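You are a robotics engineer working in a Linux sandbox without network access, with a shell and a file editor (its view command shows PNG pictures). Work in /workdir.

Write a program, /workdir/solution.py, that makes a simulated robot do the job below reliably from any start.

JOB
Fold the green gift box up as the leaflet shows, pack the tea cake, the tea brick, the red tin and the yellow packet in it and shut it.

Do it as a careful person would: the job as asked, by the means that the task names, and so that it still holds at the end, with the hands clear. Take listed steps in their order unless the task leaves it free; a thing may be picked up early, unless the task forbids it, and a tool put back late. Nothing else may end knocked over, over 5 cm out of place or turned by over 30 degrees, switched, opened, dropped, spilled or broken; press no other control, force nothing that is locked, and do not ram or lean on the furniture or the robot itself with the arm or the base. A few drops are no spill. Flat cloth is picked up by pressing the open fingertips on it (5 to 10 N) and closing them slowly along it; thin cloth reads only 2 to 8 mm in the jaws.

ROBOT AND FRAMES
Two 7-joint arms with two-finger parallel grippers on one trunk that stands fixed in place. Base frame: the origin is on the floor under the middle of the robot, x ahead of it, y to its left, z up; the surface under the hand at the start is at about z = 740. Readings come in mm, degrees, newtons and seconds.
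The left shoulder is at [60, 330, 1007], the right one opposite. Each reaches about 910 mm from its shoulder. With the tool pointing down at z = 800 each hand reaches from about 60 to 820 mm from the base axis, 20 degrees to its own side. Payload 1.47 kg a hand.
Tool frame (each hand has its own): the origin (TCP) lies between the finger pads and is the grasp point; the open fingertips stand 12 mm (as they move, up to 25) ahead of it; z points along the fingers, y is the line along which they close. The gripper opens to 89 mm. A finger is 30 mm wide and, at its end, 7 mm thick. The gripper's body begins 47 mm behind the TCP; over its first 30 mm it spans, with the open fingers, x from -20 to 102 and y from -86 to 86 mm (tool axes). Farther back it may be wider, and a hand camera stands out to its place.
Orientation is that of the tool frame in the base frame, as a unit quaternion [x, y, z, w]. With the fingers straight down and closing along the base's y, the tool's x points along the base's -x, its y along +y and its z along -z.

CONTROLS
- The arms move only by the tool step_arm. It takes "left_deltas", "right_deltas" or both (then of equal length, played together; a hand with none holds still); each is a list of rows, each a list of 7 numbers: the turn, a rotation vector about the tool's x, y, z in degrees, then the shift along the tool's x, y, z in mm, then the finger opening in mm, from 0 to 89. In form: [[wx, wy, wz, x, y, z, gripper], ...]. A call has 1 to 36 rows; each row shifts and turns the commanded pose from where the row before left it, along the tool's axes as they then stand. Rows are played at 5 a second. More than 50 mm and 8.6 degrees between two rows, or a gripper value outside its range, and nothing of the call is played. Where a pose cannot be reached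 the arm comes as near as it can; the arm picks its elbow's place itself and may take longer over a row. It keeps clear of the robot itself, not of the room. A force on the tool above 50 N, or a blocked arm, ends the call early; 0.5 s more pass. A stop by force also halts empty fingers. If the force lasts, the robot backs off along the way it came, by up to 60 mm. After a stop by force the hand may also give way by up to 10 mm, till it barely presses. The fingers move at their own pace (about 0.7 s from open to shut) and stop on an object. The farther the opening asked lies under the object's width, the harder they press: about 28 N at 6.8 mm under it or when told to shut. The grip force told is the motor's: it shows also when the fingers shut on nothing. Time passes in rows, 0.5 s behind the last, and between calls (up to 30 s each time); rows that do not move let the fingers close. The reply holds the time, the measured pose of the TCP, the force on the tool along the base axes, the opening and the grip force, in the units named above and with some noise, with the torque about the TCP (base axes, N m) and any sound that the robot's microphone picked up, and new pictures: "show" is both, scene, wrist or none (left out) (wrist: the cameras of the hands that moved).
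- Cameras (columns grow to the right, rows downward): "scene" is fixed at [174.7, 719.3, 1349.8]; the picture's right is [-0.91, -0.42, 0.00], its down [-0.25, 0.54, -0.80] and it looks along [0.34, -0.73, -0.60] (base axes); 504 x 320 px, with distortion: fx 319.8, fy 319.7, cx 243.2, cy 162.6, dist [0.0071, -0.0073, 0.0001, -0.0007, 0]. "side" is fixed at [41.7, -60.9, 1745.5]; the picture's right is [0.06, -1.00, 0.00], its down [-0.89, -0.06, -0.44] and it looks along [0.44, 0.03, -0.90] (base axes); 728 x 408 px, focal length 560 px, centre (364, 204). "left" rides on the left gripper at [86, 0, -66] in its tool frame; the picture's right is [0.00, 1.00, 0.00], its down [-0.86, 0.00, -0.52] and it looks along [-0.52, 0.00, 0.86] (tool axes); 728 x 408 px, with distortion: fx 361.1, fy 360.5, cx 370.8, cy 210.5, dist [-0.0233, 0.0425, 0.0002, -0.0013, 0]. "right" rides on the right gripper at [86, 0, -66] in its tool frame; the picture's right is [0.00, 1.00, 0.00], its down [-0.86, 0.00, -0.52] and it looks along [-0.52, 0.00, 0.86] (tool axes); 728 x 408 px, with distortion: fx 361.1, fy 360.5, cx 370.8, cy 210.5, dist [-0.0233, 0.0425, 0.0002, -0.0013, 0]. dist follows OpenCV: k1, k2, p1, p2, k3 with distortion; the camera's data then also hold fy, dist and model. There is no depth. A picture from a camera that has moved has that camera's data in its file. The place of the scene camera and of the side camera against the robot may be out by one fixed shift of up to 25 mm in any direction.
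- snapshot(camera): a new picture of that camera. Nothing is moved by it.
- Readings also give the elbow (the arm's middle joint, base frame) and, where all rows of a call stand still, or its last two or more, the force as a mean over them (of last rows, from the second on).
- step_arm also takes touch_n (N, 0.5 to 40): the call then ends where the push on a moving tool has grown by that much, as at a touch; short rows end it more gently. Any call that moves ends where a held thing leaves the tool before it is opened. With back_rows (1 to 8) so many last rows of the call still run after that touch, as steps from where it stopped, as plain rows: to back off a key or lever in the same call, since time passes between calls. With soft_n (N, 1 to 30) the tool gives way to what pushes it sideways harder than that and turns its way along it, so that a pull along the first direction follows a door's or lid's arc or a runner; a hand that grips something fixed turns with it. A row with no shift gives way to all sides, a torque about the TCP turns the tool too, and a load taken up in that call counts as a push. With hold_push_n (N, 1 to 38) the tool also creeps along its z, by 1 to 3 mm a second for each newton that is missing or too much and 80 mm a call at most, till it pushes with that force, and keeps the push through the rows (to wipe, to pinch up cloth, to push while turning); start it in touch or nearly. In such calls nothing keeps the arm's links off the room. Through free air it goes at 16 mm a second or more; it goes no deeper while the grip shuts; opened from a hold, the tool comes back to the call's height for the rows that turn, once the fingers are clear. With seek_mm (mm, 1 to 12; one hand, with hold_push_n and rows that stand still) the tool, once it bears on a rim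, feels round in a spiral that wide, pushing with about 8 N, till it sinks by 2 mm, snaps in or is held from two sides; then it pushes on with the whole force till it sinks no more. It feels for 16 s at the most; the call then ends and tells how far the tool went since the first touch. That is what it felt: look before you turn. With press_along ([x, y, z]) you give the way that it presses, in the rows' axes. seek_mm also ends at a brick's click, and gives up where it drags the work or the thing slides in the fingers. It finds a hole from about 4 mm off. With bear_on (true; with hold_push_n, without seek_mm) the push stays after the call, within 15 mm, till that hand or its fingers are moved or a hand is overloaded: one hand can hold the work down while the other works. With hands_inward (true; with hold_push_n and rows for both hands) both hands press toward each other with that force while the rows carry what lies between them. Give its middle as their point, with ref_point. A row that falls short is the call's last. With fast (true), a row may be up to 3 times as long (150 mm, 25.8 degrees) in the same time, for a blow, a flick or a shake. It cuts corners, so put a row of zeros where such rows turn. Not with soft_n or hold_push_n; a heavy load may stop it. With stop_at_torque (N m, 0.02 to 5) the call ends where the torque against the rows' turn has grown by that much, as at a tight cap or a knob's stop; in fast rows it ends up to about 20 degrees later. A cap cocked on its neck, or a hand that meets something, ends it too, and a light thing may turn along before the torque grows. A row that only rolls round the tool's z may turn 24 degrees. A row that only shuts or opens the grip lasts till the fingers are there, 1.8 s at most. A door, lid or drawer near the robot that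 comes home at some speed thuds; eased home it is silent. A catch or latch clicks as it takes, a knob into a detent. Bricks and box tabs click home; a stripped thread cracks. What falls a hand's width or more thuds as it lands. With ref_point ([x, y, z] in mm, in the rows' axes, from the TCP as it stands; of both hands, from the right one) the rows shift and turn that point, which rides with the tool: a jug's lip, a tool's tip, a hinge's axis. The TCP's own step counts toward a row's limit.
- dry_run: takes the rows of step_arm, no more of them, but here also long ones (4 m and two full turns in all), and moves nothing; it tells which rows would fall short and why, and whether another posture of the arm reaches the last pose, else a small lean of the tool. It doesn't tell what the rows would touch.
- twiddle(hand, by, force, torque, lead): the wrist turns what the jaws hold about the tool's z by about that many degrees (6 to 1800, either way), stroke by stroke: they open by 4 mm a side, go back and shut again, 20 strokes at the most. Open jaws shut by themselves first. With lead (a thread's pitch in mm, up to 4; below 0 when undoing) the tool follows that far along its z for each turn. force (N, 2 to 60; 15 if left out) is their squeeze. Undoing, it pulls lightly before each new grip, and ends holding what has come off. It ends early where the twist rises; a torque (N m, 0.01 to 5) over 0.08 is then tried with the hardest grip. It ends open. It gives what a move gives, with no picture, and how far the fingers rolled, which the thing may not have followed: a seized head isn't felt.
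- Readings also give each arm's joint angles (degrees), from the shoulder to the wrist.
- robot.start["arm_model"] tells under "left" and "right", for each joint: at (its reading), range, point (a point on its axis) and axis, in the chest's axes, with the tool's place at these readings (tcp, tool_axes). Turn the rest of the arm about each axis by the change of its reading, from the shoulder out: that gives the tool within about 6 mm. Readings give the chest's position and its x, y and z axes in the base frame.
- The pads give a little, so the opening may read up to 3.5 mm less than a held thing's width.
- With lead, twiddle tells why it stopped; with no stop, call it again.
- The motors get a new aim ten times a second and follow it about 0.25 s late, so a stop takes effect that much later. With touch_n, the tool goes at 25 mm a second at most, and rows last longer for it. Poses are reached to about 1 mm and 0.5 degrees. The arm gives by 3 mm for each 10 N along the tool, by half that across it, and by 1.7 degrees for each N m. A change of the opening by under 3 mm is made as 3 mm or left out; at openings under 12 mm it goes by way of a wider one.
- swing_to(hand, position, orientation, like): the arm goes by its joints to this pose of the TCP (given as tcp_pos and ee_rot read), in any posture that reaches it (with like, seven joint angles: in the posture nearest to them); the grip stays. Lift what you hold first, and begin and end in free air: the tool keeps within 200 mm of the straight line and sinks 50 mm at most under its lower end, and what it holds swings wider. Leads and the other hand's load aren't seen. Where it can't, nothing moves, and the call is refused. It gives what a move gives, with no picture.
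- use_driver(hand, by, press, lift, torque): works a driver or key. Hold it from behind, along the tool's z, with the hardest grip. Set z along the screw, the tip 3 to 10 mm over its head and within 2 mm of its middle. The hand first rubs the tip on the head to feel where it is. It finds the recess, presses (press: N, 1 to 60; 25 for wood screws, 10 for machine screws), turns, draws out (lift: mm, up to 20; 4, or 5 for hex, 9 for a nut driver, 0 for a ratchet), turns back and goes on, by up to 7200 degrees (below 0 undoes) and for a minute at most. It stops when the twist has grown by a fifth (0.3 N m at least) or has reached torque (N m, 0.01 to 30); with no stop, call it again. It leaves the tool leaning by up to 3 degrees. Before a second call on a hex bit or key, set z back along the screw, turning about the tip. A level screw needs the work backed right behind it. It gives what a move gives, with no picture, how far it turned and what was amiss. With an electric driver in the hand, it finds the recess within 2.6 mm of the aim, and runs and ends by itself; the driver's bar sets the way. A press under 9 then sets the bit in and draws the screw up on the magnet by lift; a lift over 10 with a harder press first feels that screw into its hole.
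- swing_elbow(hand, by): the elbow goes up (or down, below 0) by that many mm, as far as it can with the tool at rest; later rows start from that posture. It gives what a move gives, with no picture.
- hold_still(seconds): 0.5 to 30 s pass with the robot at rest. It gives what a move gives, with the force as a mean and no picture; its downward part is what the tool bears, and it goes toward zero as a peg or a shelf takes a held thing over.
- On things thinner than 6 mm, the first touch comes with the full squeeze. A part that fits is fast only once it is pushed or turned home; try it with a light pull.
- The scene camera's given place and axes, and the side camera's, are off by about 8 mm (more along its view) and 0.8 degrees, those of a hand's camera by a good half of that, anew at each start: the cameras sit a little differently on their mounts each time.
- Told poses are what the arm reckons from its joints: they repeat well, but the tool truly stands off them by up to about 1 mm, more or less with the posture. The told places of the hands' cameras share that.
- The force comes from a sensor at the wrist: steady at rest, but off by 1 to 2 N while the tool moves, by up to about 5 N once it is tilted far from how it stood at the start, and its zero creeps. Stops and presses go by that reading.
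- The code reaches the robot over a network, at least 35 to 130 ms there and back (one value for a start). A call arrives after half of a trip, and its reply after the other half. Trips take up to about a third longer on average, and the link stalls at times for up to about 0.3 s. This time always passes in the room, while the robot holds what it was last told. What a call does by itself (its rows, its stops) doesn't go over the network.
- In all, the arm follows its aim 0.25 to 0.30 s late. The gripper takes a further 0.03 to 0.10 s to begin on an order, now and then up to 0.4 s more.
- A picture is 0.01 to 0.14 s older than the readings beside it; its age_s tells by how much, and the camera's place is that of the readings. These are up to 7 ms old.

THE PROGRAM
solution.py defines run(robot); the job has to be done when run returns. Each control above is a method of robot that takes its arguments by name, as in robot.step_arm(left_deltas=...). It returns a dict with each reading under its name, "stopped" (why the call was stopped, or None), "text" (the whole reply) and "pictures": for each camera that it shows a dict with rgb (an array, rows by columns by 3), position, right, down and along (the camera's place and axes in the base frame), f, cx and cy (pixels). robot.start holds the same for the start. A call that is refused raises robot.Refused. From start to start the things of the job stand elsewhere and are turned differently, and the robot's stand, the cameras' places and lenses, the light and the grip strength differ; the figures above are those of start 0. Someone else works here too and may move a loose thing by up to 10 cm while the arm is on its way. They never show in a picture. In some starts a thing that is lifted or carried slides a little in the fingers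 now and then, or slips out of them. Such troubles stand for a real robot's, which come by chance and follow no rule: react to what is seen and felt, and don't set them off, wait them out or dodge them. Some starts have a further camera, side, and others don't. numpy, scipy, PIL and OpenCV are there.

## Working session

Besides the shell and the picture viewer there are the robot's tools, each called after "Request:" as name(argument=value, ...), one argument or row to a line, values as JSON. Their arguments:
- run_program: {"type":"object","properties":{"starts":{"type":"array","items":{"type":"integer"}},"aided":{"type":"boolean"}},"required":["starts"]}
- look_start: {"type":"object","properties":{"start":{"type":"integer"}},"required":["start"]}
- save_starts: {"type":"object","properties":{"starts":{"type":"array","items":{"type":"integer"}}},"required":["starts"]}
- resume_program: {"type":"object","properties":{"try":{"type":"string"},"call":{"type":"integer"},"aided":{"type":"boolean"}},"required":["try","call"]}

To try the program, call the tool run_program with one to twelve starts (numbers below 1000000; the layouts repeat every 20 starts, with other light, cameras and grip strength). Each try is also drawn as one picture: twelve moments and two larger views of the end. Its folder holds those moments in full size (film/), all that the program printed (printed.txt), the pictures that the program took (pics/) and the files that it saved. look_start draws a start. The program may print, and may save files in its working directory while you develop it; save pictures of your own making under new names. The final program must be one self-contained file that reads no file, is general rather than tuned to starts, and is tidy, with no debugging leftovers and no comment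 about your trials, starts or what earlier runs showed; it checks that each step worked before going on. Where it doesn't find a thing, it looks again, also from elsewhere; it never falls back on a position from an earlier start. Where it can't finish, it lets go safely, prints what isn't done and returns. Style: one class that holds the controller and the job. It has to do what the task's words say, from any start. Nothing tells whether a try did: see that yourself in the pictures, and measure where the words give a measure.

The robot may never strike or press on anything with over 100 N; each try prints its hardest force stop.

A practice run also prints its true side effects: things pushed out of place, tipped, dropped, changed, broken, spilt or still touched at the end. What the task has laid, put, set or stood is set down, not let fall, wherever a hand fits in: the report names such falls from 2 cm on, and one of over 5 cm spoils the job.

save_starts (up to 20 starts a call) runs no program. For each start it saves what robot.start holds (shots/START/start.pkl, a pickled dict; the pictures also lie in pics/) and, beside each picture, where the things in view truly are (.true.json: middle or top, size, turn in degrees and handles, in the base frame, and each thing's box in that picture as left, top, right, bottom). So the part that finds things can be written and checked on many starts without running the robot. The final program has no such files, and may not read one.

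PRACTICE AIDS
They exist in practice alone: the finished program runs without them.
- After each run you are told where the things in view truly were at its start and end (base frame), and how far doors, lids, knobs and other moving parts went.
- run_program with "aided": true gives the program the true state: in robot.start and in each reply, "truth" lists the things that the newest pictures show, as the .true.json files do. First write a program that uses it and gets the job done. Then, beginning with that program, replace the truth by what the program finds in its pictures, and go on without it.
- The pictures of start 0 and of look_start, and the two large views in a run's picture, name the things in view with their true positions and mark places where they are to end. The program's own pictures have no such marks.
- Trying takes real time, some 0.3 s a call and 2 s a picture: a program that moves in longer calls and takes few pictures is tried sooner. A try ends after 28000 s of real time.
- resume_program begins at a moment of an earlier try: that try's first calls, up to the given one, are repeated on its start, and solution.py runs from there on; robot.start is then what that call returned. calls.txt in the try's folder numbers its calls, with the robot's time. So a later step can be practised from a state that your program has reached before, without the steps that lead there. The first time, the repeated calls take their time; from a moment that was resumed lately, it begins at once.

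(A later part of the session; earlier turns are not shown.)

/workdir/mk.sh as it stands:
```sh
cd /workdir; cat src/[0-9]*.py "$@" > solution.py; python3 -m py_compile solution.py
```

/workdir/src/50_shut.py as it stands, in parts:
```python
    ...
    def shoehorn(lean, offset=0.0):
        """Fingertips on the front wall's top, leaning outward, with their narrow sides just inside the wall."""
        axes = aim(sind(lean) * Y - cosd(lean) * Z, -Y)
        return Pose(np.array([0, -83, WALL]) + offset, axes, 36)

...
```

View /workdir/w/a.png

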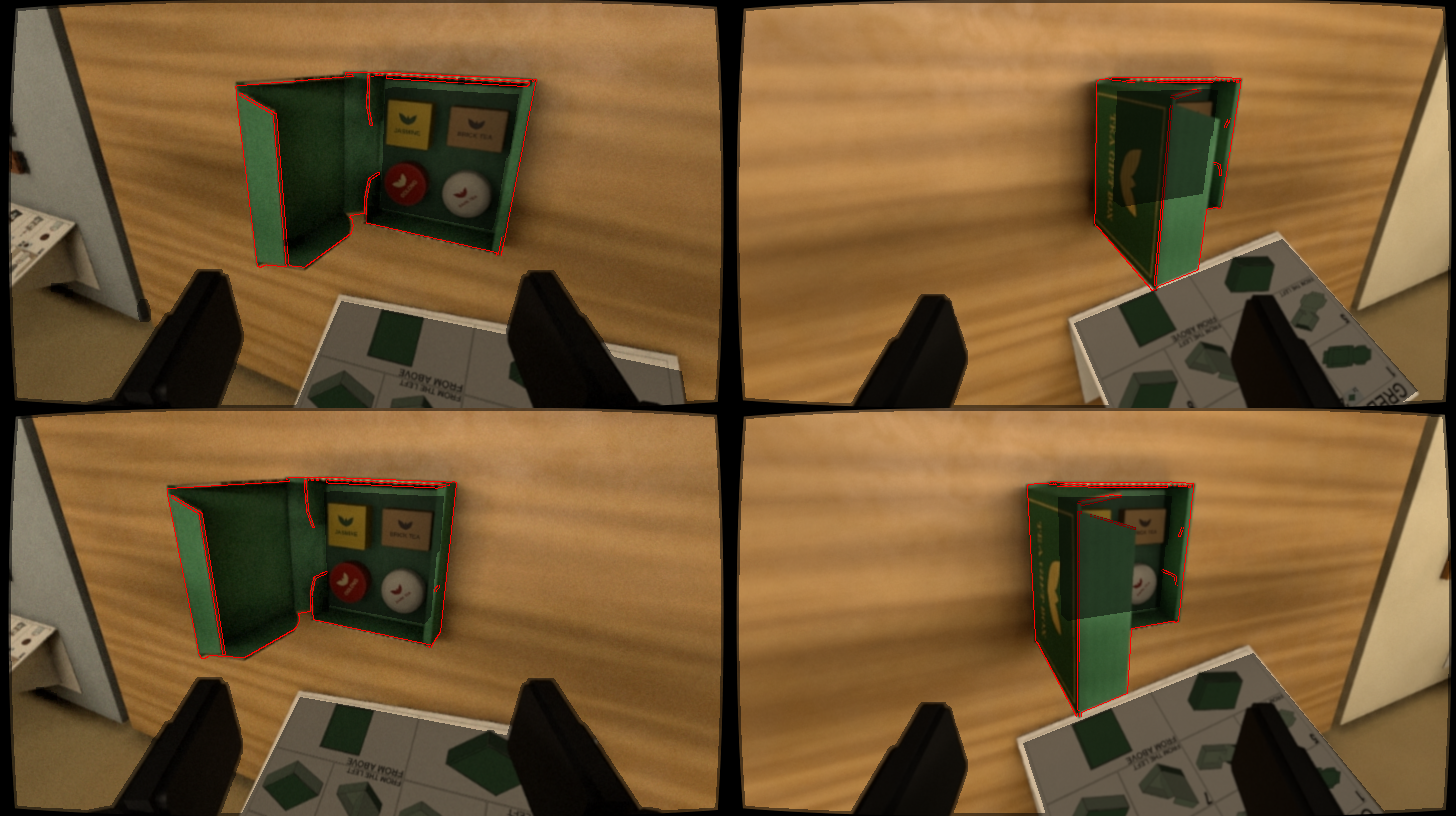

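```bash
cd /workdir; tail -n 22 runs/074_start83/solution.py | cut -c1-260; cat w/res.py | cut -c1-250
```

```text
class Tap:
    def __init__(s,r): s.r=r; s.job=None
    def __getattr__(s,n): return getattr(s.r,n)
    def snapshot(s,camera):
        o=s.r.snapshot(camera=camera); truth(s.job,o); return o
def run(robot):
    global DEEP
    DEEP='truth' in robot.start
    t=Tap(robot); b=t.job=GiftBoxJob(t); truth(b,robot.start); log('wall',time.strftime('%H:%M:%S'))
    if robot.start['time_s']<1:
        b.work(); return log('end t=%.0f cpu=%.0f'%(b.state['time_s'],time.process_time()),time.strftime('%H:%M:%S'))
    import base64
    d=pickle.loads(base64.b64decode(b'gASVpAUAAAAAAAB9lCiMBXRhYmxllIwWbnVtcHkuX2NvcmUubXVsdGlhcnJheZSMBnNjYWxhcpSTlIwFbnVtcHmUjAVkdHlwZZSTlIwCZjiUiYiHlFKUKEsDjAE8lE5OTkr/////Sv////9LAHSUYkMIl/XMSDMnh0CUhpRSlIwKdGFibGVfZWRnZZRoBGgHjAJpOJSJiIeUUpQoSwNoC05OTkr///
    for k in ('table','table_edge','mounts','tints','set_down'): setattr(b,k,d[k])
    b.turned=d.get('turned',{k for k,v in d['belief'].items() if k.endswith('ear') and v>60}); b.locked=d.get('locked',dict(LOCKED) if d['belief']['front']>80 else {}); d['belief'].update(b.locked)
    b.believe(d['belief']); b.leaflet=Match(*d['leaflet']); b.teas={k:Match(*v) for k,v in d['teas'].items()}
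    b.sights=[b.sight(h) for h in HANDS]
    sh=b.shoehorn; n=[0]; s0=b.shut
    def shut():
        n[0]+=1; b.shoehorn=(lambda lean,offset=0.0: sh(lean,offset)._replace(tip=sh(lean,offset).tip-7*Y)) if n[0]==1 else sh; s0()
    b.shut=shut; b.work(18)
    log('end t=%.0f cpu=%.0f'%(b.state['time_s'],time.process_time()),time.strftime('%H:%M:%S'))
import sys,glob,pickle,base64,os
d=sorted(glob.glob('/workdir/runs/%s*'%sys.argv[1].replace('.','_start')))[0]
fs=sorted(glob.glob(d+'/**/state_*.pkl',recursive=True))
calls=[l.split() for l in open(d+'/calls.txt') if l[0].isdigit()]
def call(f):
    t=float(f[-10:-4]); return max(int(c[0]) for c in calls if float(c[1])<t+1.5 and c[3]=='snapshot')
if len(sys.argv)<3:
    for f in fs:
        s=pickle.load(open(f,'rb')); print(f[-10:-4],call(f),' '.join('%s=%.0f'%(''.join(w[0] for w in k.split()) if ' ' in k else k,v) for k,v in s['belief'].items() if abs(v)>1),s['set_down'])
else:
    f=min(fs,key=lambda f:abs(float(f[-10:-4])-float(sys.argv[2])))
    src=open('/workdir/w/full.py').read().replace("    b.work()","""    if robot.start['time_s']<1:
        b.work(); return log('end t=%%.0f cpu=%%.0f'%%(b.state['time_s'],time.process_time()),time.strftime('%%H:%%M:%%S'))
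    import base64
    d=pickle.loads(base64.b64decode(%r))
    for k in ('table','table_edge','mounts','tints','set_down'): setattr(b,k,d[k])
    b.turned=d.get('turned',{k for k,v in d['belief'].items() if k.endswith('ear') and v>60}); b.locked=d.get('locked',dict(LOCKED) if d['belief']['front']>80 else {}); d['belief'].update(b.locked)
    b.believe(d['belief']); b.leaflet=Match(*d['leaflet']); b.teas={k:Match(*v) for k,v in d['teas'].items()}
    b.sights=[b.sight(h) for h in HANDS]
    %s"""%(base64.b64encode(open(f,'rb').read()),sys.argv[3] if len(sys.argv)>3 else 'b.work()'))
    open('/workdir/w/resume.py','w').write(src); os.system('sh /workdir/mk.sh w/resume.py'); print(os.path.basename(d),'call',call(f))
```

```bash
cd /workdir/w; python3 res.py 073.83 1054.8 "sh=b.shoehorn; n=[0]; s0=b.shut
    def shut():
        n[0]+=1; b.shoehorn=(lambda lean,offset=0.0: sh(lean,offset)._replace(tip=sh(lean,offset).tip-7*Y)) if n[0]==1 else sh; s0()
    b.shut=shut; b.work(18)"
```

```text
073_start83 call 464
```

Request:
resume_program(
  try="073_start83",
  call=464,
  aided=true,
)

```text
start 83: the program ran to its end; ended at 1249 s after 81 calls; force stops 0; side effects: none; picture: runs/075_start83/film.png
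truly, at the start (base frame, mm): green gift box middle [448.0, 26.0, 741.0], turned 178.0 degrees; tea cake middle [452.0, 403.0, 750.0], turned -1.0 degrees; green gift box inside top [448.0, 24.0, 743.0], turned 178.0 degrees; tea brick middle [576.0, -296.0, 749.0], turned -21.0 degrees; red tin middle [374.0, 318.0, 750.0], turned 95.0 degrees; yellow packet middle [369.0, -419.0, 750.0], turned -163.0 degrees; green gift box left lid wing middle [539.0, -187.0, 741.0], turned to 0.0 degrees (shut 90.0, open 0.0); green gift box lid flap middle [435.0, -275.0, 741.0], turned to 0.0 degrees (shut 90.0, open 0.0); green gift box lid middle [439.0, -179.0, 741.0], turned to 0.0 degrees (shut 90.0, open 0.0); green gift box left back ear middle [553.0, -83.0, 741.0], turned to 0.0 degrees (shut 90.0, open 0.0); green gift box inner wall middle [455.0, 184.0, 741.0], turned to 0.0 degrees (shut 90.0, open 0.0); green gift box wall top middle [454.0, 158.0, 741.0], turned to -0.0 degrees (shut 90.0, open 0.0); green gift box front wall middle [452.0, 131.0, 741.0], turned to -0.0 degrees (shut 90.0, open 0.0); green gift box right front ear middle [343.0, 138.0, 741.0], turned to -0.0 degrees (shut 90.0, open 0.0); green gift box back wall middle [443.0, -79.0, 741.0], turned to -0.0 degrees (shut 90.0, open 0.0); green gift box right lid wing middle [339.0, -178.0, 741.0], turned to 0.0 degrees (shut 90.0, open 0.0)
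truly, at the end (base frame, mm): green gift box middle [461.0, 23.0, 741.0], turned 179.0 degrees; tea cake middle [501.0, 56.0, 753.0], turned 133.0 degrees; green gift box inside top [461.0, 21.0, 743.0], turned 179.0 degrees; red tin middle [497.0, -16.0, 753.0], turned 143.0 degrees; yellow packet middle [426.0, -15.0, 753.0], turned 88.0 degrees; green gift box wall top middle [462.0, 101.0, 789.0], turned to 88.3 degrees (shut 90.0, open 0.0); green gift box front wall middle [462.0, 105.0, 765.0], turned to 89.4 degrees (shut 90.0, open 0.0); green gift box lid flap middle [462.0, 94.0, 763.0], turned to 88.3 degrees (shut 90.0, open 0.0); green gift box back wall middle [459.0, -59.0, 765.0], turned to 90.5 degrees (shut 90.0, open 0.0); green gift box right back ear middle [399.0, -54.0, 765.0], turned to 90.6 degrees (shut 90.0, open 0.0); green gift box left back ear middle [519.0, -57.0, 765.0], turned to 90.2 degrees (shut 90.0, open 0.0); green gift box lid middle [461.0, 18.0, 785.0], turned to 92.0 degrees (shut 90.0, open 0.0); green gift box right side middle [374.0, 25.0, 765.0], turned to 89.5 degrees (shut 90.0, open 0.0); green gift box right lid wing middle [378.0, 22.0, 767.0], turned to 87.7 degrees (shut 90.0, open 0.0)
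truly, parts that move: green gift box left lid wing turns from 90 (shut) to 0 (open) degrees: 0 at the start, 0 to 87.7 on the way, 87.7 at the end; green gift box lid flap turns from 90 (shut) to 0 (open) degrees: 0 at the start, 0 to 106.7 on the way, 88.3 at the end; green gift box lid turns from 90 (shut) to 0 (open) degrees: 0 at the start, -1 to 92 on the way, 92 at the end; green gift box left back ear turns from 90 (shut) to 0 (open) degrees: 0 at the start, 0 to 90.4 on the way, 90.2 at the end; green gift box inner wall turns from 90 (shut) to 0 (open) degrees: 0 at the start, 0 to 92.8 on the way, 90.8 at the end; green gift box wall top turns from 90 (shut) to 0 (open) degrees: -0 at the start, -0 to 88.3 on the way, 88.3 at the end; green gift box front wall turns from 90 (shut) to 0 (open) degrees: -0 at the start, -0 to 90.6 on the way, 89.4 at the end; green gift box right front ear turns from 90 (shut) to 0 (open) degrees: -0 at the start, -0 to 90.3 on the way, 89.6 at the end
wall 15:23:01
== shut the lid t=1055 cpu=1
pair 28 ('left', 22, 24, 67, 0, 0, 0)
  hover mis 0.003 vs truth 0.0 -2.0 -0.2 vs last -1.8 -2.4 -0.3
  press l [  2.6 -88.1  45.3] F[ 1.6 -2.5 19. ] g37.2 box 458 25 741 178 0
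  hover mis 0.009 vs truth 3.3 0.9 -0.5 vs last 1.5 0.5 -0.6
  spread r [-58.1  35.   35.9] F[-0.2 -0.   0.2] g0.0 rs=89 ls=89 box 460 24 741 179 0
  look mis 0.005 vs truth 1.5 0.2 -0.3 vs last 1.7 -1.2 0.6 front=90/89 top=87/86 inner=93/93 back=18/20 tuck=82/84 rs=90/89 ls=90/89 rfe=90/90 lfe=90 rbe=91/90 lbe=90/90 rw=85/84 lw=85/84
pair 28 ('left', 22, 22, 72, 0, 0, 0)
  hover mis 0.004 vs truth -0.8 -2.1 -0.7 vs last -2.2 -2.4 -0.4
  press l [  2.1 -89.3  44.8] F[ 1.2 -2.4 18.2] g37.2 box 460 24 741 179 0
  hover mis 0.014 vs truth -0.3 4.0 -0.6 vs last -1.8 3.8 -0.3
  shift 5.2
  push r [-0.1 -9.4 96. ] F[0.3 0.9 0.7] g36.5 back=90 lid=63 tuck=84 box 460 23 741 179 0
  tuck r [ -2.2 -18.7  79.4] F[ 2.5  6.1 14.2] g37.6 l [  1.9 -89.5  47.2] F[ 2.8 -5.5 23.2] g38.0 back=91 lid=74 tuck=92 box 460 23 741 179 0
Trouble while trying to shut the lid: the tuck flap catches on the front wall.
  look mis 0.011 vs truth 2.2 0.3 -0.5 vs last 0.7 -1.0 -0.2 front=90/89 top=87/88 inner=93/91 back=52/91 lid=34/40 tuck=85/85 rs=90/89 ls=90/89 rfe=90/90 lfe=90 rbe=90/91 lbe=89/90 rw=82/84 lw=90/84
== shut the lid t=1162 cpu=19
pair 27 ('left', 22, 22, 66, 0, 0, 0)
  hover mis 0.003 vs truth -0.2 -1.0 -0.6 vs last -2.4 -1.3 -0.2
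  press l [  0.8 -81.5  48.1] F[-0.3 -5.1 18.1] g37.2 box 460 23 741 179 0
  hover mis 0.013 vs truth 1.0 0.3 -1.3 vs last -1.2 -0.0 -0.8
  push r [ 0.8 -8.8 93.4] F[0.2 0.3 0.8] g36.1 back=90 lid=65 tuck=85 box 460 23 741 179 0
  tuck r [ -0.2 -18.   72.6] F[0.9 4.4 6.3] g36.1 l [  1.2 -81.   48.3] F[ 1.2 -5.3 20. ] g36.9 back=90 lid=79 tuck=107 box 460 22 741 179 0
  press r [ -0.3 -21.5  52.8] F[2.6 2.2 7.6] g36.5 back=91 lid=92 tuck=88 box 460 23 741 179 0
  free r [  0.1 -21.   88.7] F[ 0.  -0.1 -0.1] g36.1 back=90 lid=92 tuck=88 rw=88 lw=88 rs=90 ls=90 box 461 23 741 179 0
  look mis 0.008 vs truth 0.8 -0.0 -0.2 vs last -0.4 -0.3 0.2 front=90/89 top=87/88 inner=93/91 back=89/90 lid=105/92 tuck=88/88 rs=90/90 ls=90/90 rfe=90/90 lfe=90 rbe=89/91 lbe=89/90 rw=92/88 lw=88/88
The box is folded, packed and shut.
end t=1249 cpu=27 15:27:49
```

```bash
cd /workdir; for d in runs/073_*; do echo -n "${d#runs/} "; grep -B6 "^  tuck [lr]" $d/printed.txt | grep -E "^  tuck |look" | head -2 | sed -e 's/front=.*//' -e 's/vs last.*//' | tr '\n' ' ' | tr -s ' ' | cut -c1-230; echo; done
```

```text
073_start80  look mis 0.005 vs truth -0.4 0.4 0.5 tuck r [ -1.1 -19.2 72.4] F[-0.5 0.6 2.1] g36.0 l [ 0.9 -85.5 49.9] F[ 1.1 -2.7 21.6] g37.2 lid=80 tuck=99 box 451 87 741 177 0 

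073_start81  look mis 0.004 vs truth 0.7 0.7 0.4 tuck r [ 0.5 -18.8 73. ] F[-0.1 1.5 1.7] g36.1 l [ 0.4 -85.7 49.1] F[ 2.3 -1.3 18.7] g37.2 lid=79 tuck=99 box 528 58 741 165 0 

073_start82  look mis 0.004 vs truth 0.2 -0.0 0.1 tuck l [ 1.3 -19.4 72.1] F[0.3 0.3 0.9] g36.1 r [ -0.8 -86.5 48.8] F[-0.8 -6.4 26.7] g37.2 lid=80 tuck=98 box 433 -7 741 -24 0 

073_start83  look mis 0.005 vs truth 1.8 0.4 0.1 tuck r [ -1.3 -18.8 78.9] F[ 3.5 6.4 14.1] g37.2 l [ 1.4 -87. 48.8] F[ 2.1 -2.8 22.6] g38.0 lid=75 tuck=97 box 459 25 741 178 0 

073_start87  tuck r [ 0.1 -20.4 69.5] F[-0.5 -0.2 1.1] g35.6 l [ 2.1 -86.1 49.6] F[ 3.2 -2.5 22.3] g37.2 lid=82 tuck=96 box 536 160 741 169 0 

073_start88  look mis 0.002 vs truth -0.6 -0.5 -0.5 tuck r [ -0.3 -19.3 70.9] F[0.2 0.7 1.1] g36.0 l [ 1. -85.9 48.4] F[ 0.4 -1.7 18.6] g36.8 lid=80 tuck=99 box 521 -30 741 -157 0 

073_start90  tuck r [ -2.4 -17.6 79.3] F[ 3.5 7.6 11.6] g36.7 l [ 1.8 -87.8 49. ] F[ 2.2 -3.5 22.7] g36.7 lid=75 tuck=96 box 520 79 741 176 0 

073_start92  look mis 0.003 vs truth -0.8 0.8 -0.5 tuck r [ -0.1 -17.1 78.6] F[ 6.4 5.5 15.5] g37.6 l [ 1.8 -86.7 48.4] F[ 0.5 -3.4 24.2] g37.6 lid=75 tuck=97 box 501 -13 741 -161 0 

073_start93  look mis 0.004 vs truth 2.2 1.7 0.0 tuck r [ -0.5 -19.2 72.5] F[0.8 1.1 1.8] g35.5 l [ 0.4 -85.4 49.5] F[ 2.7 -5.3 19.2] g37.1 lid=81 tuck=99 box 377 64 741 -179 0 

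073_start94  look mis 0.003 vs truth 1.6 1.0 -0.0 tuck r [ -2. -19.2 71.3] F[-0.1 5.2 3.8] g35.8 l [ 0.7 -85.9 48.9] F[ 1.5 -4.4 17.3] g37.8 lid=81 tuck=96 box 488 48 741 160 0 

073_start97  look mis 0.004 vs truth 0.2 1.1 -0.2 tuck r [ -2.1 -18.2 73.9] F[0.6 4.2 5.4] g36.0 l [ 0.5 -84.7 49.7] F[ 1.5 -2.9 17.8] g36.0 lid=79 tuck=102 box 472 171 741 170 0 

073_start98  look mis 0.003 vs truth 0.3 0.2 -0.2 tuck r [ 1.1 -20. 72.2] F[0.4 1.3 1.4] g36.3 l [ 1.7 -87.7 48.6] F[ 0.9 -2.6 21.9] g36.8 lid=80 tuck=97 box 465 61 741 -150 0 
```

```bash
cd /workdir; sed -i 's/Pose(np.array(\[0, -83, WALL\]) + offset/Pose(np.array([0, -84.5, WALL]) + offset/' src/50_shut.py; cat src/28_hold.py src/30_fold.py | grep -v "#D$"
```

```text
    # ---- holding and sliding the box

    @staticmethod
    def pressing(spot, away, lean, lift=0.0, gap=60):
        """Open fingertips on the card at a spot, or so high over it, with the hand leaning one way."""
        return Pose(spot + (15 * sind(lean) + lift) * Z, aim(-cosd(lean) * Z - sind(lean) * away, away), gap)

    def press(self, hand, down, force):
        """Sets a hovering hand on the card and pushes with a force (box frame), as far as the arm brings it up."""
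        self.move(hand, [down._replace(tip=down.tip + 8 * Z)], step=25)
        force = force * min(1, (MOST_GIVE - 3) / np.linalg.norm(self.give(hand, force)))
        self.move(hand, [down._replace(tip=down.tip + lift) for lift in (3 * Z, self.give(hand, force))], step=4)
        if self.state["stopped"] or self.force(hand)[2] < -0.4 * force[2]:
            raise Failure("the box is not under the hand as it should be")
        lacking = force + self.force(hand)
        if np.linalg.norm(lacking) > 4:
            self.push_more(hand, lacking)

    def push_more(self, hand, force):
        """Adds a force to the push of a hand."""
        at = self.pose(hand, aimed=False).tip
        beyond = self.pose(hand).tip - at + self.give(hand, force)
        self.move(hand, [self.pose(hand)._replace(tip=at + beyond * min(1, MOST_GIVE / np.linalg.norm(beyond)))], step=2)

    def hold_down(self, choices, force, gap=60):
        """One hand presses the card to the table while the other goes to its work; gives that hand and its way's label.

        A choice holds a spot to press on, the way that the hand may lean and the other hand's ways.
        """
        (holder, worker), (down, label) = self.best_pair([
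            ([(self.pressing(spot, away, lean, 0, gap), [self.pressing(spot, away, lean, lift, gap) for lift in (70, 0)])
              for lean in (15, 30, 0)], ways) for spot, away, ways in choices], force)
        return self.take_places(holder, worker, down, force), label

    def take_places(self, holder, worker, down, force):
        """Follows two plans: one hand goes to press on the box, then the other, which is given, to its work."""
        self.holder = holder.hand
        self.confirm(self.travel(holder))
        self.press(holder.hand, down, force)
        self.confirm(self.travel(worker, alone=False))
        return worker.hand

    def let_go(self, hand, wider=4):
        now = self.pose(hand, aimed=False)
        now = now._replace(gap=min(max(now.gap, self.width(hand)) + wider, 89))
        self.move(hand, [now] * (1 + wider // 4) + [now._replace(tip=now.tip + 70 * Z)], step=25)

    def slid(self, points, slide, share=1.0):
        """Where points of the box come to (base frame) when it is slid by x and y and turned about its middle."""
        middle = self.to_base([0, 68, 0])
        return (self.to_base(points) - middle) @ turn(Z, share * slide[2]).T + middle + share * np.array([*slide[:2], 0])

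    def best_slide(self):
        """The least slide that brings every flap within easy reach and clear of the leaflet, with the box on the table."""
        edges = np.array([flap.crease + flap.length * flap.out for flap in (*SIDES, *WINGS, TUCK, INNER)]
                         + [(x, y, 0) for x in (-125, 125) for y in (-115, 115)])
        body = np.array([(x, y, 0) for x in (-85, 85) for y in (-85, 240)])
        shoulders = np.array([self.chain[hand]["points"][0, :2] for hand in HANDS])

        def cost(slide):
            points = self.slid(edges, slide)
            reach = np.linalg.norm(points[:, None, :2] - shoulders, axis=2).min(axis=1)
            faults = [reach.max() - 665, 300 - reach.min(), 235 - points[:, 0].min(), 55 - self.from_leaflet(points).min(),
                      3 * (abs(wrap(self.yaw + slide[2], 180)) - 28), 2 * (self.table_edge + 15 - self.slid(body, slide)[:, 0].min())]
            return 10 * np.maximum(faults, 0).sum() + np.hypot(*slide[:2]) + 4 * abs(slide[2]) + (240 if max(self.folds.values()) > 60 else 120) * any(slide)

        return min(product(range(-210, 100, 15), range(-60, 61, 30), range(-30, 31, 5)), key=cost) if self.slides < 7 else (0, 0, 0)

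    def slide_box(self, slide):
        """Slides the blank under both hands."""
        toward = turn(Z, -self.yaw) @ -X

        def way(y, lean):
            down = self.pressing(np.array([0, y, CARD]) + 25 * toward, toward, lean)
            return [down._replace(tip=down.tip + 70 * Z)] + [
                Pose(self.to_box(self.slid(down.tip, slide, share)), turn(Z, share * slide[2]) @ down.axes, down.gap) for share in np.linspace(0, 1, 5)]

        # The farther apart the hands are, the less they slip in turning it.
        spots = [(front, back) for front in (-105, -20)[self.folds["front"] > 10:] for back in (255, 205)]
        plans, ways = self.best_pair([[[(way(y, lean),) * 2 for lean in (0, 12, 24)] for y in pair] for pair in spots])
        self.slides += 1
        for plan, way in zip(plans, ways):
            self.confirm(self.travel(plan, alone=plan is plans[0]))
            self.press(plan.hand, way[1], -12 * Z)
        self.move_both({plan.hand: [pose._replace(tip=pose.tip + self.give(plan.hand, 5 * unit(way[-1].tip - way[1].tip + 1e-3 * Z) - 12 * Z))
                                    for pose in way[2:]] for plan, way in zip(plans, ways)}, step=8, swing=2)
        for hand in HANDS:
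            self.let_go(hand)
        origin = self.slid(np.zeros(3), slide)
        self.expect({"x": origin[0], "y": origin[1], "yaw": self.yaw + slide[2]})

    def leeway(self, spots, slide):
        """How far teas at these spots would be out of the way of the sliding blank, and of the fingers at its flaps."""
        swept = np.vstack([self.slid(self.corners, slide, share) for share in np.linspace(0, 1, 8)])
        fingers = self.slid(np.array([flap.crease + (flap.length + 14) * flap.out + along * np.cross(flap.out, Z)
                                      for flap in (*SIDES, *WINGS, TUCK, INNER) for along in (-25, 0, 25)]), slide)
        return np.minimum(cdist(spots, swept[:, :2]).min(axis=1) - 42, cdist(spots, fingers[:, :2]).min(axis=1) - 52)

    def in_the_way(self, slide):
        return [tea for tea in TEAS if tea.name in self.teas and not self.set_down.get(tea.name)
                and self.leeway([self.teas[tea.name].spot], slide)[0] < 0]

    def has_room(self):
        slide = self.best_slide()
        return not any(slide) and not self.in_the_way(slide)

    def make_room(self):
        """Sets teas aside that lie in the way, and slides the blank to where it can be folded."""
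        slide = self.best_slide()
        for tea in self.in_the_way(slide):
            spots = self.teas[tea.name].spot + np.array(list(product(range(-200, 201, 10), repeat=2)))
            others = [seen.spot for name, seen in self.teas.items() if name != tea.name] + [self.box_middle()]
            spare = np.min([self.leeway(spots, slide) - 34, cdist(spots, others).min(axis=1) - 105, spots[:, 0] - self.table_edge - 70,
                            560 - np.abs(spots[:, 1]), self.from_leaflet(np.c_[spots, np.full(len(spots), self.table)]) - 110], axis=0)
            aside = spots[np.argmin(cdist(spots, [self.teas[tea.name].spot])[:, 0] - 10 * np.minimum(spare, 0))]
            self.carry(tea, self.to_box([*aside, self.table]), self.corners[:, 2].max() + 25, [None])
        if any(slide):
            self.slide_box(slide)

    # ---- folding

    @staticmethod
    def at_edge(flap, angle, lean, gap, below=0.0, offset=0.0):
        """An open hand, leaning outward, whose outer finger meets a flap with its pad so far past the edge."""
        radial, normal = cosd(angle) * flap.out + sind(angle) * Z, cosd(angle) * Z - sind(angle) * flap.out
        along, across = -sind(lean) * flap.out - cosd(lean) * Z, cosd(lean) * flap.out - sind(lean) * Z
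        edge = flap.crease + flap.length * radial - (1.5 if below else 0.7) * normal
        corner = edge + below * (along if angle + lean < 90 else -radial)
        return Pose(corner - across * gap / 2 + offset, aim(along, np.cross(flap.out, Z)), gap)

    def on_edge(self, hand, flap, angle, lean, gap, below, inward, upward):
        """The same, pushing toward the crease and round it with these forces."""
        force = upward * (cosd(angle) * Z - sind(angle) * flap.out) - inward * (cosd(angle) * flap.out + sind(angle) * Z)
        return self.at_edge(flap, angle, lean, gap, below, self.give(hand, force) + 0.1 * (force @ flap.out) * flap.out)

    def outline(self, flap, steps):
        """The way points of some steps (see on_edge), after one above the flap's edge."""
        return [self.at_edge(flap, 0, 6, steps[0][2], 0, 15 * flap.out + 50 * Z)] + [self.at_edge(flap, *step[:4]) for step in steps]

    def feel_edge(self, hand, flap, gap):
        """Slides a fingertip over the table up to a flat flap's edge; gives the flap as it was felt to lie."""
        self.move(hand, [self.at_edge(flap, 0, 6, gap, 0, 10 * flap.out + up * Z) for up in (4, 4, -1.5, -1.5)])
        for inward in (3, 7, 11):
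            self.move(hand, [self.at_edge(flap, 0, 6, gap, 0, self.give(hand, -3 * (Z + flap.out)) - Z - inward * flap.out)] * 2, step=4)
            push, off = self.force(hand) @ flap.out, self.pose(hand, aimed=False).tip - self.at_edge(flap, 0, 6, gap).tip
            if push > 5 and off[2] < 1.5:
                return flap._replace(crease=flap.crease + (off @ flap.out + 0.1 * push) * flap.out)
        raise Failure(f"the edge of the {flap.name} is not felt")

    def pry(self, hand, flap, lift):
        """Pushes a finger's pad against a flat flap's edge and lifts it by the friction there, so that a finger fits under it.

        Gives the flap as it was felt to lie.
        """
        gap, (angle, lean, last_gap) = lift[0][2], lift[-1][:3]
        for push in (16, 18, 20):
            felt = flap = self.feel_edge(hand, flap, gap)
            for _ in range(3):
                self.move(hand, [self.on_edge(hand, felt, 0, 6, gap, 0, 16, -5)] * 3, step=4)
                lacking = push - self.force(hand) @ flap.out
                felt = felt._replace(crease=felt.crease - np.clip(0.4 * lacking, -2, 4) * flap.out)
                if -2 < lacking < 1.5:
                    break
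            self.move(hand, [self.on_edge(hand, felt, *step) for step in lift], step=3.5, swing=4)
            self.rest(hand)
            laden = self.force(hand)
            self.move(hand, [self.on_edge(hand, felt, angle - 15, 0.6 * lean, last_gap, 0, 3, 0),
                             self.at_edge(felt, 0.45 * angle, 0.45 * lean, last_gap, 0, 13 * flap.out)], step=9)
            self.rest(hand)
            if np.linalg.norm(laden - self.force(hand)) > 1.2:
                return felt
        raise Failure(f"the {flap.name} slips off the finger")

    def feel_crease(self, hand, flap):
        """Slides a finger's pad down a nearly upright flap till its tip bears on the crease; gives the flap as it was felt to lie."""
        foot, outward = self.at_edge(flap, 78, 12, 24, flap.length - 3.5), sind(78) * flap.out - cosd(78) * Z
        self.move(hand, [self.at_edge(flap, 78, 12, 24, 10, 2 * outward), foot._replace(tip=foot.tip + 2 * outward)], step=8)
        for inward in (0, 3, 6, 9, 12):
            self.move(hand, [foot._replace(tip=foot.tip + self.give(hand, -8 * flap.out) - inward * flap.out)] * 3, step=4)
            push, off = self.force(hand) @ flap.out, self.pose(hand, aimed=False).tip - foot.tip
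            if push > 8:
                felt = flap._replace(crease=flap.crease + (off @ outward + 0.1 * push) * flap.out)
                self.move(hand, [self.at_edge(felt, 78, 12, 24, below, 2 * outward) for below in (flap.length - 3.5, 10)], step=8)
                return felt
        raise Failure(f"the crease of the {flap.name} is not felt")

    @staticmethod
    def strokes(flap, lean):
        """Steps (see on_edge) that lift a flap off the table by its edge, and then bend it over by its face."""
        gap = min(flap.length + 8, 56)
        lift = [(0, np.degrees(3.6 / gap), gap, 0, 18, -2), (8, -3, gap, 0, 21, 2), (16, -2, gap + 4, 0, 24, 4),
                (25, 3, gap + 4, 0, 21, 4), (35, 8, gap + 4, 0, 19, 4), (45, 13, gap + 4, 0, 18, 4)]
        # Beyond 140 degrees a side's ears bear on the floor, and it takes more force.
        bend = [(15, 6, gap, 10, 3, 0), (25, 8, gap, 10, 7, 2), (35, 10, 40, 10, 8, 4), (50, 12, 32, 10, 6, 4), (65, 12, 24, 10, 5, 3),
                *((angle, 12 + (lean - 12) * share, 17, 11 - share, 0, 4 + 2 * share + np.clip(angle - 140, 0, 5) * ("side" in flap.name))
                  for angle, share in zip([*np.linspace(78, 124, 5), *np.linspace(132, flap.overfold, 3)], (0.2, 0.5, 0.8, *[1] * 5)))]
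        return lift, bend

    def raise_flap(self, flap):
        """Holds the box down with one hand, while the other raises a flap and creases it, further if it sprang back too far."""
        def ways(offset):
            shifted = flap._replace(crease=flap.crease + offset, overfold=flap.overfold + 4 * (angle > 60))
            return [((shifted, lean), self.outline(shifted, sum(self.strokes(shifted, lean), []))) for lean in (16, 5, 27)]

        angle, middle, along = self.folds[flap.name], np.array([*flap.crease[:2], CARD]), np.cross(flap.out, Z)
        hand, (flap, lean) = self.hold_down([(middle - 115 * flap.out, -flap.out, ways(0))] + [
            (middle - 98 * flap.out + 44 * way, way, ways(-24 * way)) for way in (along, -along)], 9 * flap.out - 38 * Z)
        lift, bend = self.strokes(flap, lean)
        bend = [step for step in bend if step[0] > min(angle, 70) - 25]
        if angle < 14:
            flap = self.pry(hand, flap, lift)
        else:
            self.move(hand, [self.at_edge(flap, *bend[0][:4], 10 * flap.out + 45 * Z)], step=10)
        self.push_more(OTHER[hand], 8 * Z - 4 * flap.out)
        self.move(hand, [self.at_edge(flap, *bend[0][:4], 10 * flap.out)], step=10)
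        self.move(hand, [self.on_edge(hand, flap, *step) for step in bend[:-8]], step=6, swing=4)
        flap = self.feel_crease(hand, flap)
        self.move(hand, [self.on_edge(hand, flap, *step) for step in bend[-8:-3]], step=6, swing=4)
        self.move(hand, [self.on_edge(hand, flap, *step) for step in bend[-3:]], step=1.5)
        self.state = self.robot.hold_still(seconds=8)
        self.move(hand, [self.at_edge(flap, *step[:4]) for step in bend[-4:-9:-1]], step=5)
        self.move(hand, [self.at_edge(flap, 66, 8, 30, 10, up * Z) for up in (0, 40)], step=12)
        self.let_go(OTHER[hand])
        self.expect({flap.name: 0.6 * flap.overfold})

    @staticmethod
    def ear_way(side, end, wall, ear):
        """Way points for shut fingers to push an ear in; side and end are signs along x and y, wall and ear the creases' angles."""
        up, inward = cosd(wall) * side * X + sind(wall) * Z, cosd(wall) * Z - sind(wall) * side * X

        def pose(angle, clear=0.0, rise=0.0):
            along, normal = cosd(angle) * end * Y + sind(angle) * inward, cosd(angle) * inward - sind(angle) * end * Y
            roll = np.clip(angle, 45, 135) - 90
            facing = cosd(roll) * side * X + sind(roll) * end * Y
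            tip = np.array([side * 86.5, end * 78.2, 1.5]) + 18 * up + 36 * along - (9 + clear) * normal
            return Pose(tip + rise * Z, aim(-Z, side * facing), 0)

        push = [pose(angle) for angle in np.linspace(0, EAR_OVERFOLD[end] + 8 * (ear > 60), 10)]
        return [pose(min(ear, -25), 22, 50), pose(min(ear, -25), 22), *push, pose(110), pose(76, 6), pose(76, 6, 55)]

    def fold_ears(self, end):
        """Turns in the two ears at the front (-1) or the back (1), as far as they aren't yet."""
        ears = {f"{name} {'back' if end > 0 else 'front'} ear": (side, self.folds[name + " side"]) for name, side in (("right", 1), ("left", -1))}
        ways = {name: self.ear_way(side, end, wall, self.folds[name]) for name, (side, wall) in ears.items() if not self.folded(name)}
        spots = [110] if end < 0 else [-105, 220] if self.folds["front"] < 10 else [220]
        hand, _ = self.hold_down([(np.array([0, y, CARD]), np.sign(y) * Y, [(None, sum(ways.values(), []))]) for y in spots], -30 * Z)
        for name, way in ways.items():
            self.move(hand, way[:1] * 2)
            if not self.move(hand, way[1:2], step=5, touch_n=8):
                raise Failure(f"the fingers come down on the {name}")
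            self.turned.add(name)
            self.move(hand, way[2:-3], step=12)
            self.state = self.robot.hold_still(seconds=6)
            self.move(hand, way[-3:], step=20)
            self.expect({name: 90})
        self.let_go(OTHER[hand])

    @staticmethod
    def forward_at(angle):
        """The way that a front panel points when it is raised by an angle."""
        return sind(angle) * Z - cosd(angle) * Y

    def over_wall(self, wall, gap, offset=0.0, lean=0.0):
        """Fingers, leaning inward, that reach down to just over the front wall's top crease, the outer pad on the card."""
        up = self.forward_at(90 + lean)
        tip = FRONT.crease + 47.1 * self.forward_at(wall) + 0.7 * up + max(gap - CARD, 0) / 2 * np.cross(up, X)
        return Pose(tip + offset, aim(-up, -X), gap)

    def rolling(self, wall, bend):
        """The inner finger pushes the inner wall with the edge of its pad, while the outer one backs the front wall.

        wall is the front wall's angle, bend that of the two creases along its top together.
        """
        lengths = (47.1, 6.7, np.interp(bend, [80, 110, 150], [24, 34, 43]), 4.5)
        pad = FRONT.crease - 3 * (Y + Z) + sum(length * self.forward_at(wall + angle)
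                                               for length, angle in zip(lengths, (0, min(0.8 * bend, 97), bend, bend - 90)))
        lean, inward = np.interp(bend, [60, 80, 98, 140], [10, 22, 22, 0]), self.forward_at(wall + 90)
        across = self.forward_at(180 - lean)
        gap = ((pad - FRONT.crease) @ inward + CARD / 2) / (across @ inward)
        return Pose(pad - gap / 2 * across, aim(self.forward_at(270 - lean), -X), gap)

    def squaring_way(self):
        """Way points for shut fingers to push both sides upright, which lean out after their ears were turned."""
        over = self.corners[:, 2].max() + 20
        return [Pose(np.array([side * x, -45, z]), aim(-Z, -X), 0) for side in (1, -1)
                for x, z in ((130, over), (130, 38), (112, 38), *[(100, 38)] * 3, (120, 38), (120, over))]

    def at_inner(self, wall, gap, reach, lean=0.0):
        """The same fingers, but so far up the inner wall."""
        return self.over_wall(wall, gap, 6.7 * self.forward_at(wall + 10) + reach * self.forward_at(90 + lean), lean)

    def creasing_ways(self, wall, bend):
        """Way points to stand the front panels up by the inner wall, to pinch them lower down and to fold the front wall out from there."""
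        if wall + bend < 50:
            wall, reach, lean = 33, 31, -6
            enter = [self.at_edge(FRONT._replace(length=chord), angle, 12, 40, 11) for angle, chord in
                     ((9, 108), (9, 97), (14, 94), (22, 92), (35, 90))] + [self.at_inner(wall, 40, reach, lean)]
        else:
            reach, lean = 20, 0
            outside = min(self.corners[:, 1].min() - 10 - self.at_inner(wall, CARD, 0).tip[1], -10)
            enter = [(pose := self.at_inner(wall, 75, reach))._replace(tip=pose.tip + outside * Y + up * Z) for up in (65, 0)]
        stand = [self.at_inner(wall, gap, reach, lean) for gap in (40, 30, 20, 12, 0, 0, 0)]
        stand += [self.at_inner(angle, 0, reach - 1) for angle in np.linspace(wall, 80, 5)[1:]]
        stand += [self.at_inner(80, gap, reach - 1) for gap in (0, 16, 16)] + [self.at_inner(76, 16, reach - 1, 12)]
        # The lean keeps the fingertip out of the groove of the inner crease on its way down.
        pinch = [self.over_wall(76, 16, 0, 12)] * 2 + [self.over_wall(80, gap) for gap in (16, 16, 0, 0, 0)]
        crease = [self.over_wall(angle, 0, -inward * self.forward_at(angle), lean) for angle, lean, inward in
                  ((89, 0, 0), (89, 0, 0), (70, 0, 0), (55, 0, 1), (40, 3, 2), (25, 8, 3), (10, 18, 3), *[(10, 20, 3)] * 4, (28, 18, 0), (45, 16, 0))]
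        return enter + stand, pinch, crease

    def rolling_ways(self):
        """Way points to get behind the creased front wall, to push it up and to roll the inner wall down."""
        push = [self.rolling(*angles) for angles in ((45, 60), (58, 70), (70, 78), (80, 83), (87, 86))]
        behind = ([self.over_wall(45, 56, up * Z - 14 * Y, 6) for up in (0, 0, 65)]
                  + [push[0]._replace(tip=push[0].tip - 25 * Y + up * Z) for up in (45, -5)])
        return behind, push, [self.rolling(*angles) for angles in ((88, 94), (88, 104), (88, 116), (89, 128), (90, 140), (90, 150))]

    @staticmethod
    def astride(gap, offset=0.0):
        """Fingers down at the foot of the upright front wall, the outer one on its outer face."""
        return Pose(np.array([0, -83.1 + max(gap, 10) / 2, 4.5]) + offset, aim(-Z, -X), gap)

    def pinch_top(self, hand, way):
        """Pinches the front panels down to the wall's top crease; a fingertip that stays higher would bend the wrong one."""
        for outward in (0, 5, 10):
            self.move(hand, [pose._replace(tip=pose.tip - outward * Y * (pose is way[0])) for pose in way], step=8)
            if self.width(hand) > 2 * CARD or self.pose(hand, aimed=False).tip[2] < way[-1].tip[2] + 4:
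                return
            self.move(hand, [self.over_wall(80, 16, 10 * Z)] * 3)
        raise Failure("a fingertip catches on the inner crease")

    def roll_front(self):
        """Raises the front wall and rolls the inner wall down over the ears; gives the hand, which is then astride the two.

        The inner wall only gets over the ears if the wall's top crease gives first, so that one is broken in beforehand.
        """
        wall, bend = self.folds["front"], self.folds["top"] + self.folds["inner"]
        lift = [(angle, lean, 56, 0, push, 2 * (angle > 0)) for angle, lean, push in
                ((0, 3.7, 18), (6, -1, 20), (14, -1, 22), (25, 4, 22), (35, 9, 20), (45, 15, 20), (56, 22, 20))]
        square, pried = self.squaring_way(), self.outline(INNER, lift) if wall + bend < 50 else []
        (stand, pinch, crease), (behind, push, roll) = self.creasing_ways(wall, bend), self.rolling_ways()
        hand = self.hold_floor(square + pried + stand + pinch + crease + behind + push + roll, -9 * Y - 36 * Z)
        self.move(hand, square + (pried or stand)[:1], step=25)
        if 2 * wall + bend < 14:
            self.pry(hand, INNER, lift)
        self.push_more(OTHER[hand], 9 * Y + 10 * Z)
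        self.move(hand, stand, step=8)
        self.pinch_top(hand, pinch)
        if 0.5 * CARD < self.width(hand) < 2 * CARD:
            self.move(hand, crease, step=5)
            self.move(hand, behind, step=20)
        elif self.width(hand) > 2 * CARD and not pried:
            # A top crease that is broken in already folds up under the pinch.
            self.move(hand, [self.over_wall(80, 56, up * Z - 8 * Y) for up in (0, 0, 0, 45)] + behind[-2:], step=20)
        else:
            raise Failure("the front wall is not between the fingers")
        self.move(hand, push, step=10)
        if not self.move(hand, roll, step=4, touch_n=24) and self.pose(hand, aimed=False).tip[2] > 18:
            raise Failure("the inner wall catches on the ears")
        return hand

    def hold_floor(self, way, force):
        return self.hold_down([(np.array([0, 45, CARD]), Y, [(None, way)])], force, 30)[0]

    def clamp(self, hand):
        """Pinches the inner wall to the front wall; while its tabs stick on the floor, the pinch is eased up and rocked."""
        self.push_more(OTHER[hand], 6 * Y - 6 * Z)
        self.move(hand, [self.astride(gap) for gap in (26, 26, 20, 20, 14, 14, 0, 0, 0, 0)])
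        for _ in range(4):
            if self.width(hand) < 2 * CARD:
                raise Failure("the front wall is not between the fingers")
            if self.width(hand) < 11:
                return
            self.move(hand, [self.astride(0, offset) for offset in (10 * Z, 10 * Z - 5 * Y, -5 * Y, 0, 0, 0)], step=2)
        raise Failure("the inner wall sticks on the floor")

    def fold_front(self):
        """Folds the inner wall down against the front wall, then presses on their top till both tabs have clicked home."""
        self.locked, self.clicks = {}, 0
        if self.folds["front"] < 78:
            hand = self.roll_front()
        else:
            way = [self.astride(56, up * Z - 4 * Y) for up in (80, 6)]
            hand = self.hold_floor(way, -26 * Z)
            self.move(hand, way, step=15)
        self.clamp(hand)
        self.move(hand, [self.astride(30, up * Z - 10 * Y) for up in (3, 3, 60)], step=25)
        for x, force in ((0, 25), (48, 35), (-48, 35)):
            if self.clicks < 2:
                self.move(hand, [self.astride(0, x * X + 60 * Z)] * 4)
                self.press(hand, self.astride(0, x * X + 45.5 * Z), -force * Z)
                self.move(hand, [self.astride(0, x * X + 60 * Z)], step=10)
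        self.let_go(OTHER[hand])
        self.locked = LOCKED
        self.expect(LOCKED)
```

```bash
cd /workdir; cat src/40_pack.py | grep -v "#D$"
```

```text
    # ---- packing

    def grasps(self, tea):
        """Upright hand poses at a tea's foot that leave the fingers room; they take it by its width if they can."""
        seen = self.teas[tea.name]
        others = self.to_box(np.reshape([[*other.spot, 0] for name, other in self.teas.items() if name != tea.name], (-1, 3)))
        raised = self.corners[self.corners[:, 2] > 2 * CARD]
        foot = self.to_box([*seen.spot, self.table])
        foot[2] = CARD * self.on_card(seen.spot)
        found = []
        for roll in range(0, 180, 90 if tea.symmetry else 45):
            pose = Pose(foot, aim(-Z, turn(Z, seen.heading + roll - self.yaw) @ X), (tea.length if roll else tea.width) + SPARE_GAP)
            fingers = [(foot + pose.axes @ [x, side * (pose.gap / 2 + 4), 0])[:2] for side in (1, -1) for x in (-12, 0, 12)]
            room = min(cdist(fingers, others[:, :2]).min(initial=99) - 28, cdist(fingers, raised[:, :2]).min(initial=99), 18)
            found.append((room - pose.gap / 4, pose))
        most = max(merit for merit, _ in found)
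        return [pose for merit, pose in found if merit == most]

    def carrying_way(self, grasp, spot, height, facing, lean):
        """Way points over a tea, down at it, up with it, over a spot and down there; the hand may lean toward the robot."""
        tilt = turn(Y, lean * np.sign((turn(Z, self.yaw) @ grasp.axes)[0, 0]))
        taken, put = grasp.axes @ tilt, (grasp.axes if facing is None else aim(-Z, facing)) @ tilt
        grip = grasp.gap - SPARE_GAP - SQUEEZE
        here, there = (foot + (3.5 + 15 * sind(lean)) * Z for foot in (grasp.tip, spot))
        return [Pose(here + 75 * Z, taken, grasp.gap), Pose(here, taken, grasp.gap), Pose(here + (height - grasp.tip[2]) * Z, taken, grip),
                Pose(there + (height - spot[2]) * Z, put, grip), Pose(there, put, grip)]

    def holds(self, hand):
        return abs(self.width(hand) - self.gap[hand] - SQUEEZE + 1) < 3.2

    def hover_over(self, tea, spot, height, facings):
        """Brings a hand over a tea and takes a closer look; gives the hand and the way points to carry the tea by."""
        for _ in range(4):
            before = self.teas[tea.name] = self.teas.get(tea.name) or self.find_tea(tea)
            plan, (_, down, up, over, placed) = self.best_plan([(lean / 2, self.carrying_way(grasp, spot, height, facing, lean))
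                                                                for lean, grasp, facing in product((0, 20), self.grasps(tea), facings)])
            hand = self.travel(plan)
            seen = self.spotted(tea, [self.sight(hand)], before.spot, (90, 90), 1)
            if not seen:
                del self.teas[tea.name]
                continue
            self.teas[tea.name] = seen
            shift = turn(Z, -self.yaw) @ [*(seen.spot - before.spot), 0]
            spin = wrap(seen.heading - before.heading, tea.symmetry) if tea.symmetry else 0
            if np.linalg.norm(shift) < 15 and abs(spin) < 15:
                return hand, [Pose(pose.tip + shift, turn(Z, spin) @ pose.axes, pose.gap) for pose in (down, up)] + [over, placed]
        raise Failure(f"the {tea.name} is never where it was seen")

    def pick_up(self, hand, tea, down, grip):
        self.move(hand, [down._replace(tip=down.tip + 28 * Z)] * 2)
        if not self.move(hand, [down], step=5, touch_n=6):
            raise Failure(f"the fingers met something at the {tea.name}")
        self.move(hand, [down._replace(gap=gap) for gap in [grip + SQUEEZE + 8] * 3 + [grip] * 3])
        if not self.holds(hand):
            self.shift(hand, 0, gap=down.gap)
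            raise Failure(f"the {tea.name} is not between the fingers")

    def bring(self, hand, tea, way, **options):
        """Moves a held tea; tells whether it got to the end of the way."""
        arrived = self.move(hand, way, carrying=True, **options)
        if not self.holds(hand):
            raise Failure(f"the {tea.name} slipped out")
        return arrived

    def lower(self, hand, tea, placed):
        """Lowers a held tea till it stands; tells whether that is about as low as it should be."""
        if self.bring(hand, tea, [placed._replace(tip=placed.tip + 8 * Z)], step=5, touch_n=6):
            self.bring(hand, tea, [placed._replace(tip=placed.tip - 4 * Z)], step=1.5, touch_n=4)
        return self.pose(hand, aimed=False).tip[2] < placed.tip[2] + 14

    def carry(self, tea, spot, height, facings):
        """Takes a tea at a height to a spot (box frame) and sets it down, facing one of some ways or (None) as it was.

        If something is in its way, the tea goes back to where it came from.
        """
        hand, (down, up, over, placed) = self.hover_over(tea, spot, height, facings)
        self.pick_up(hand, tea, down, up.gap)
        seen = self.teas.pop(tea.name)
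        delivered = self.bring(hand, tea, [up, over, over], step=28) and self.lower(hand, tea, placed)
        if not delivered:
            self.bring(hand, tea, [self.pose(hand)._replace(tip=np.array([*self.pose(hand).tip[:2], over.tip[2]])), up], step=28)
            placed = down._replace(gap=up.gap)
            self.lower(hand, tea, placed)
        self.shift(hand, 0, gap=up.gap + SQUEEZE + 8)
        self.shift(hand, 70 * Z, step=25)
        spin = Rotation.from_matrix(placed.axes @ down.axes.T).as_rotvec(degrees=True)[2]
        self.teas[tea.name] = Match(seen.score, self.to_base(placed.tip)[:2], seen.heading + spin)
        if not delivered:
            raise Failure(f"something is in the way of the {tea.name}")

    def pack(self, tea):
        self.set_down[tea.name] = False
        self.carry(tea, np.array([*tea.place, CARD]), WALL + 12, (Y, -Y))
        self.set_down[tea.name] = True

    def packed(self, tea):
        """Whether a tea was set down in the box and shows at its place there."""
        seen = self.set_down.get(tea.name) and self.spotted(tea, self.sights, self.origin, (85, 85), 1.5)
        if seen:
            self.teas[tea.name] = seen
        return bool(seen) and np.linalg.norm(self.to_box([*seen.spot, 0])[:2] - tea.place) < 14
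```

```bash
cd /workdir; sh mk.sh w/full.py; cat w/lg.sh
```

```text
#!/bin/sh
# usage: lg.sh run from to
sed -n "/$2/,/$3/p" /workdir/runs/$1*/printed.txt | grep -v "^  hover mis 0.00" | sed -E 's/ box ([-0-9]+ [-0-9]+) 74[0-9] / @\1 /; s/ front=90\/[0-9]+ top=87\/[0-9]+ inner=93\/[0-9]+//; s/ rs=90\/[0-9]+ ls=90\/[0-9]+ rfe=90\/[0-9]+ lfe=90\/[0-9]+//; s/  +/ /g; s/; the commanded pose is now the measured one//' | cut -c1-190
```

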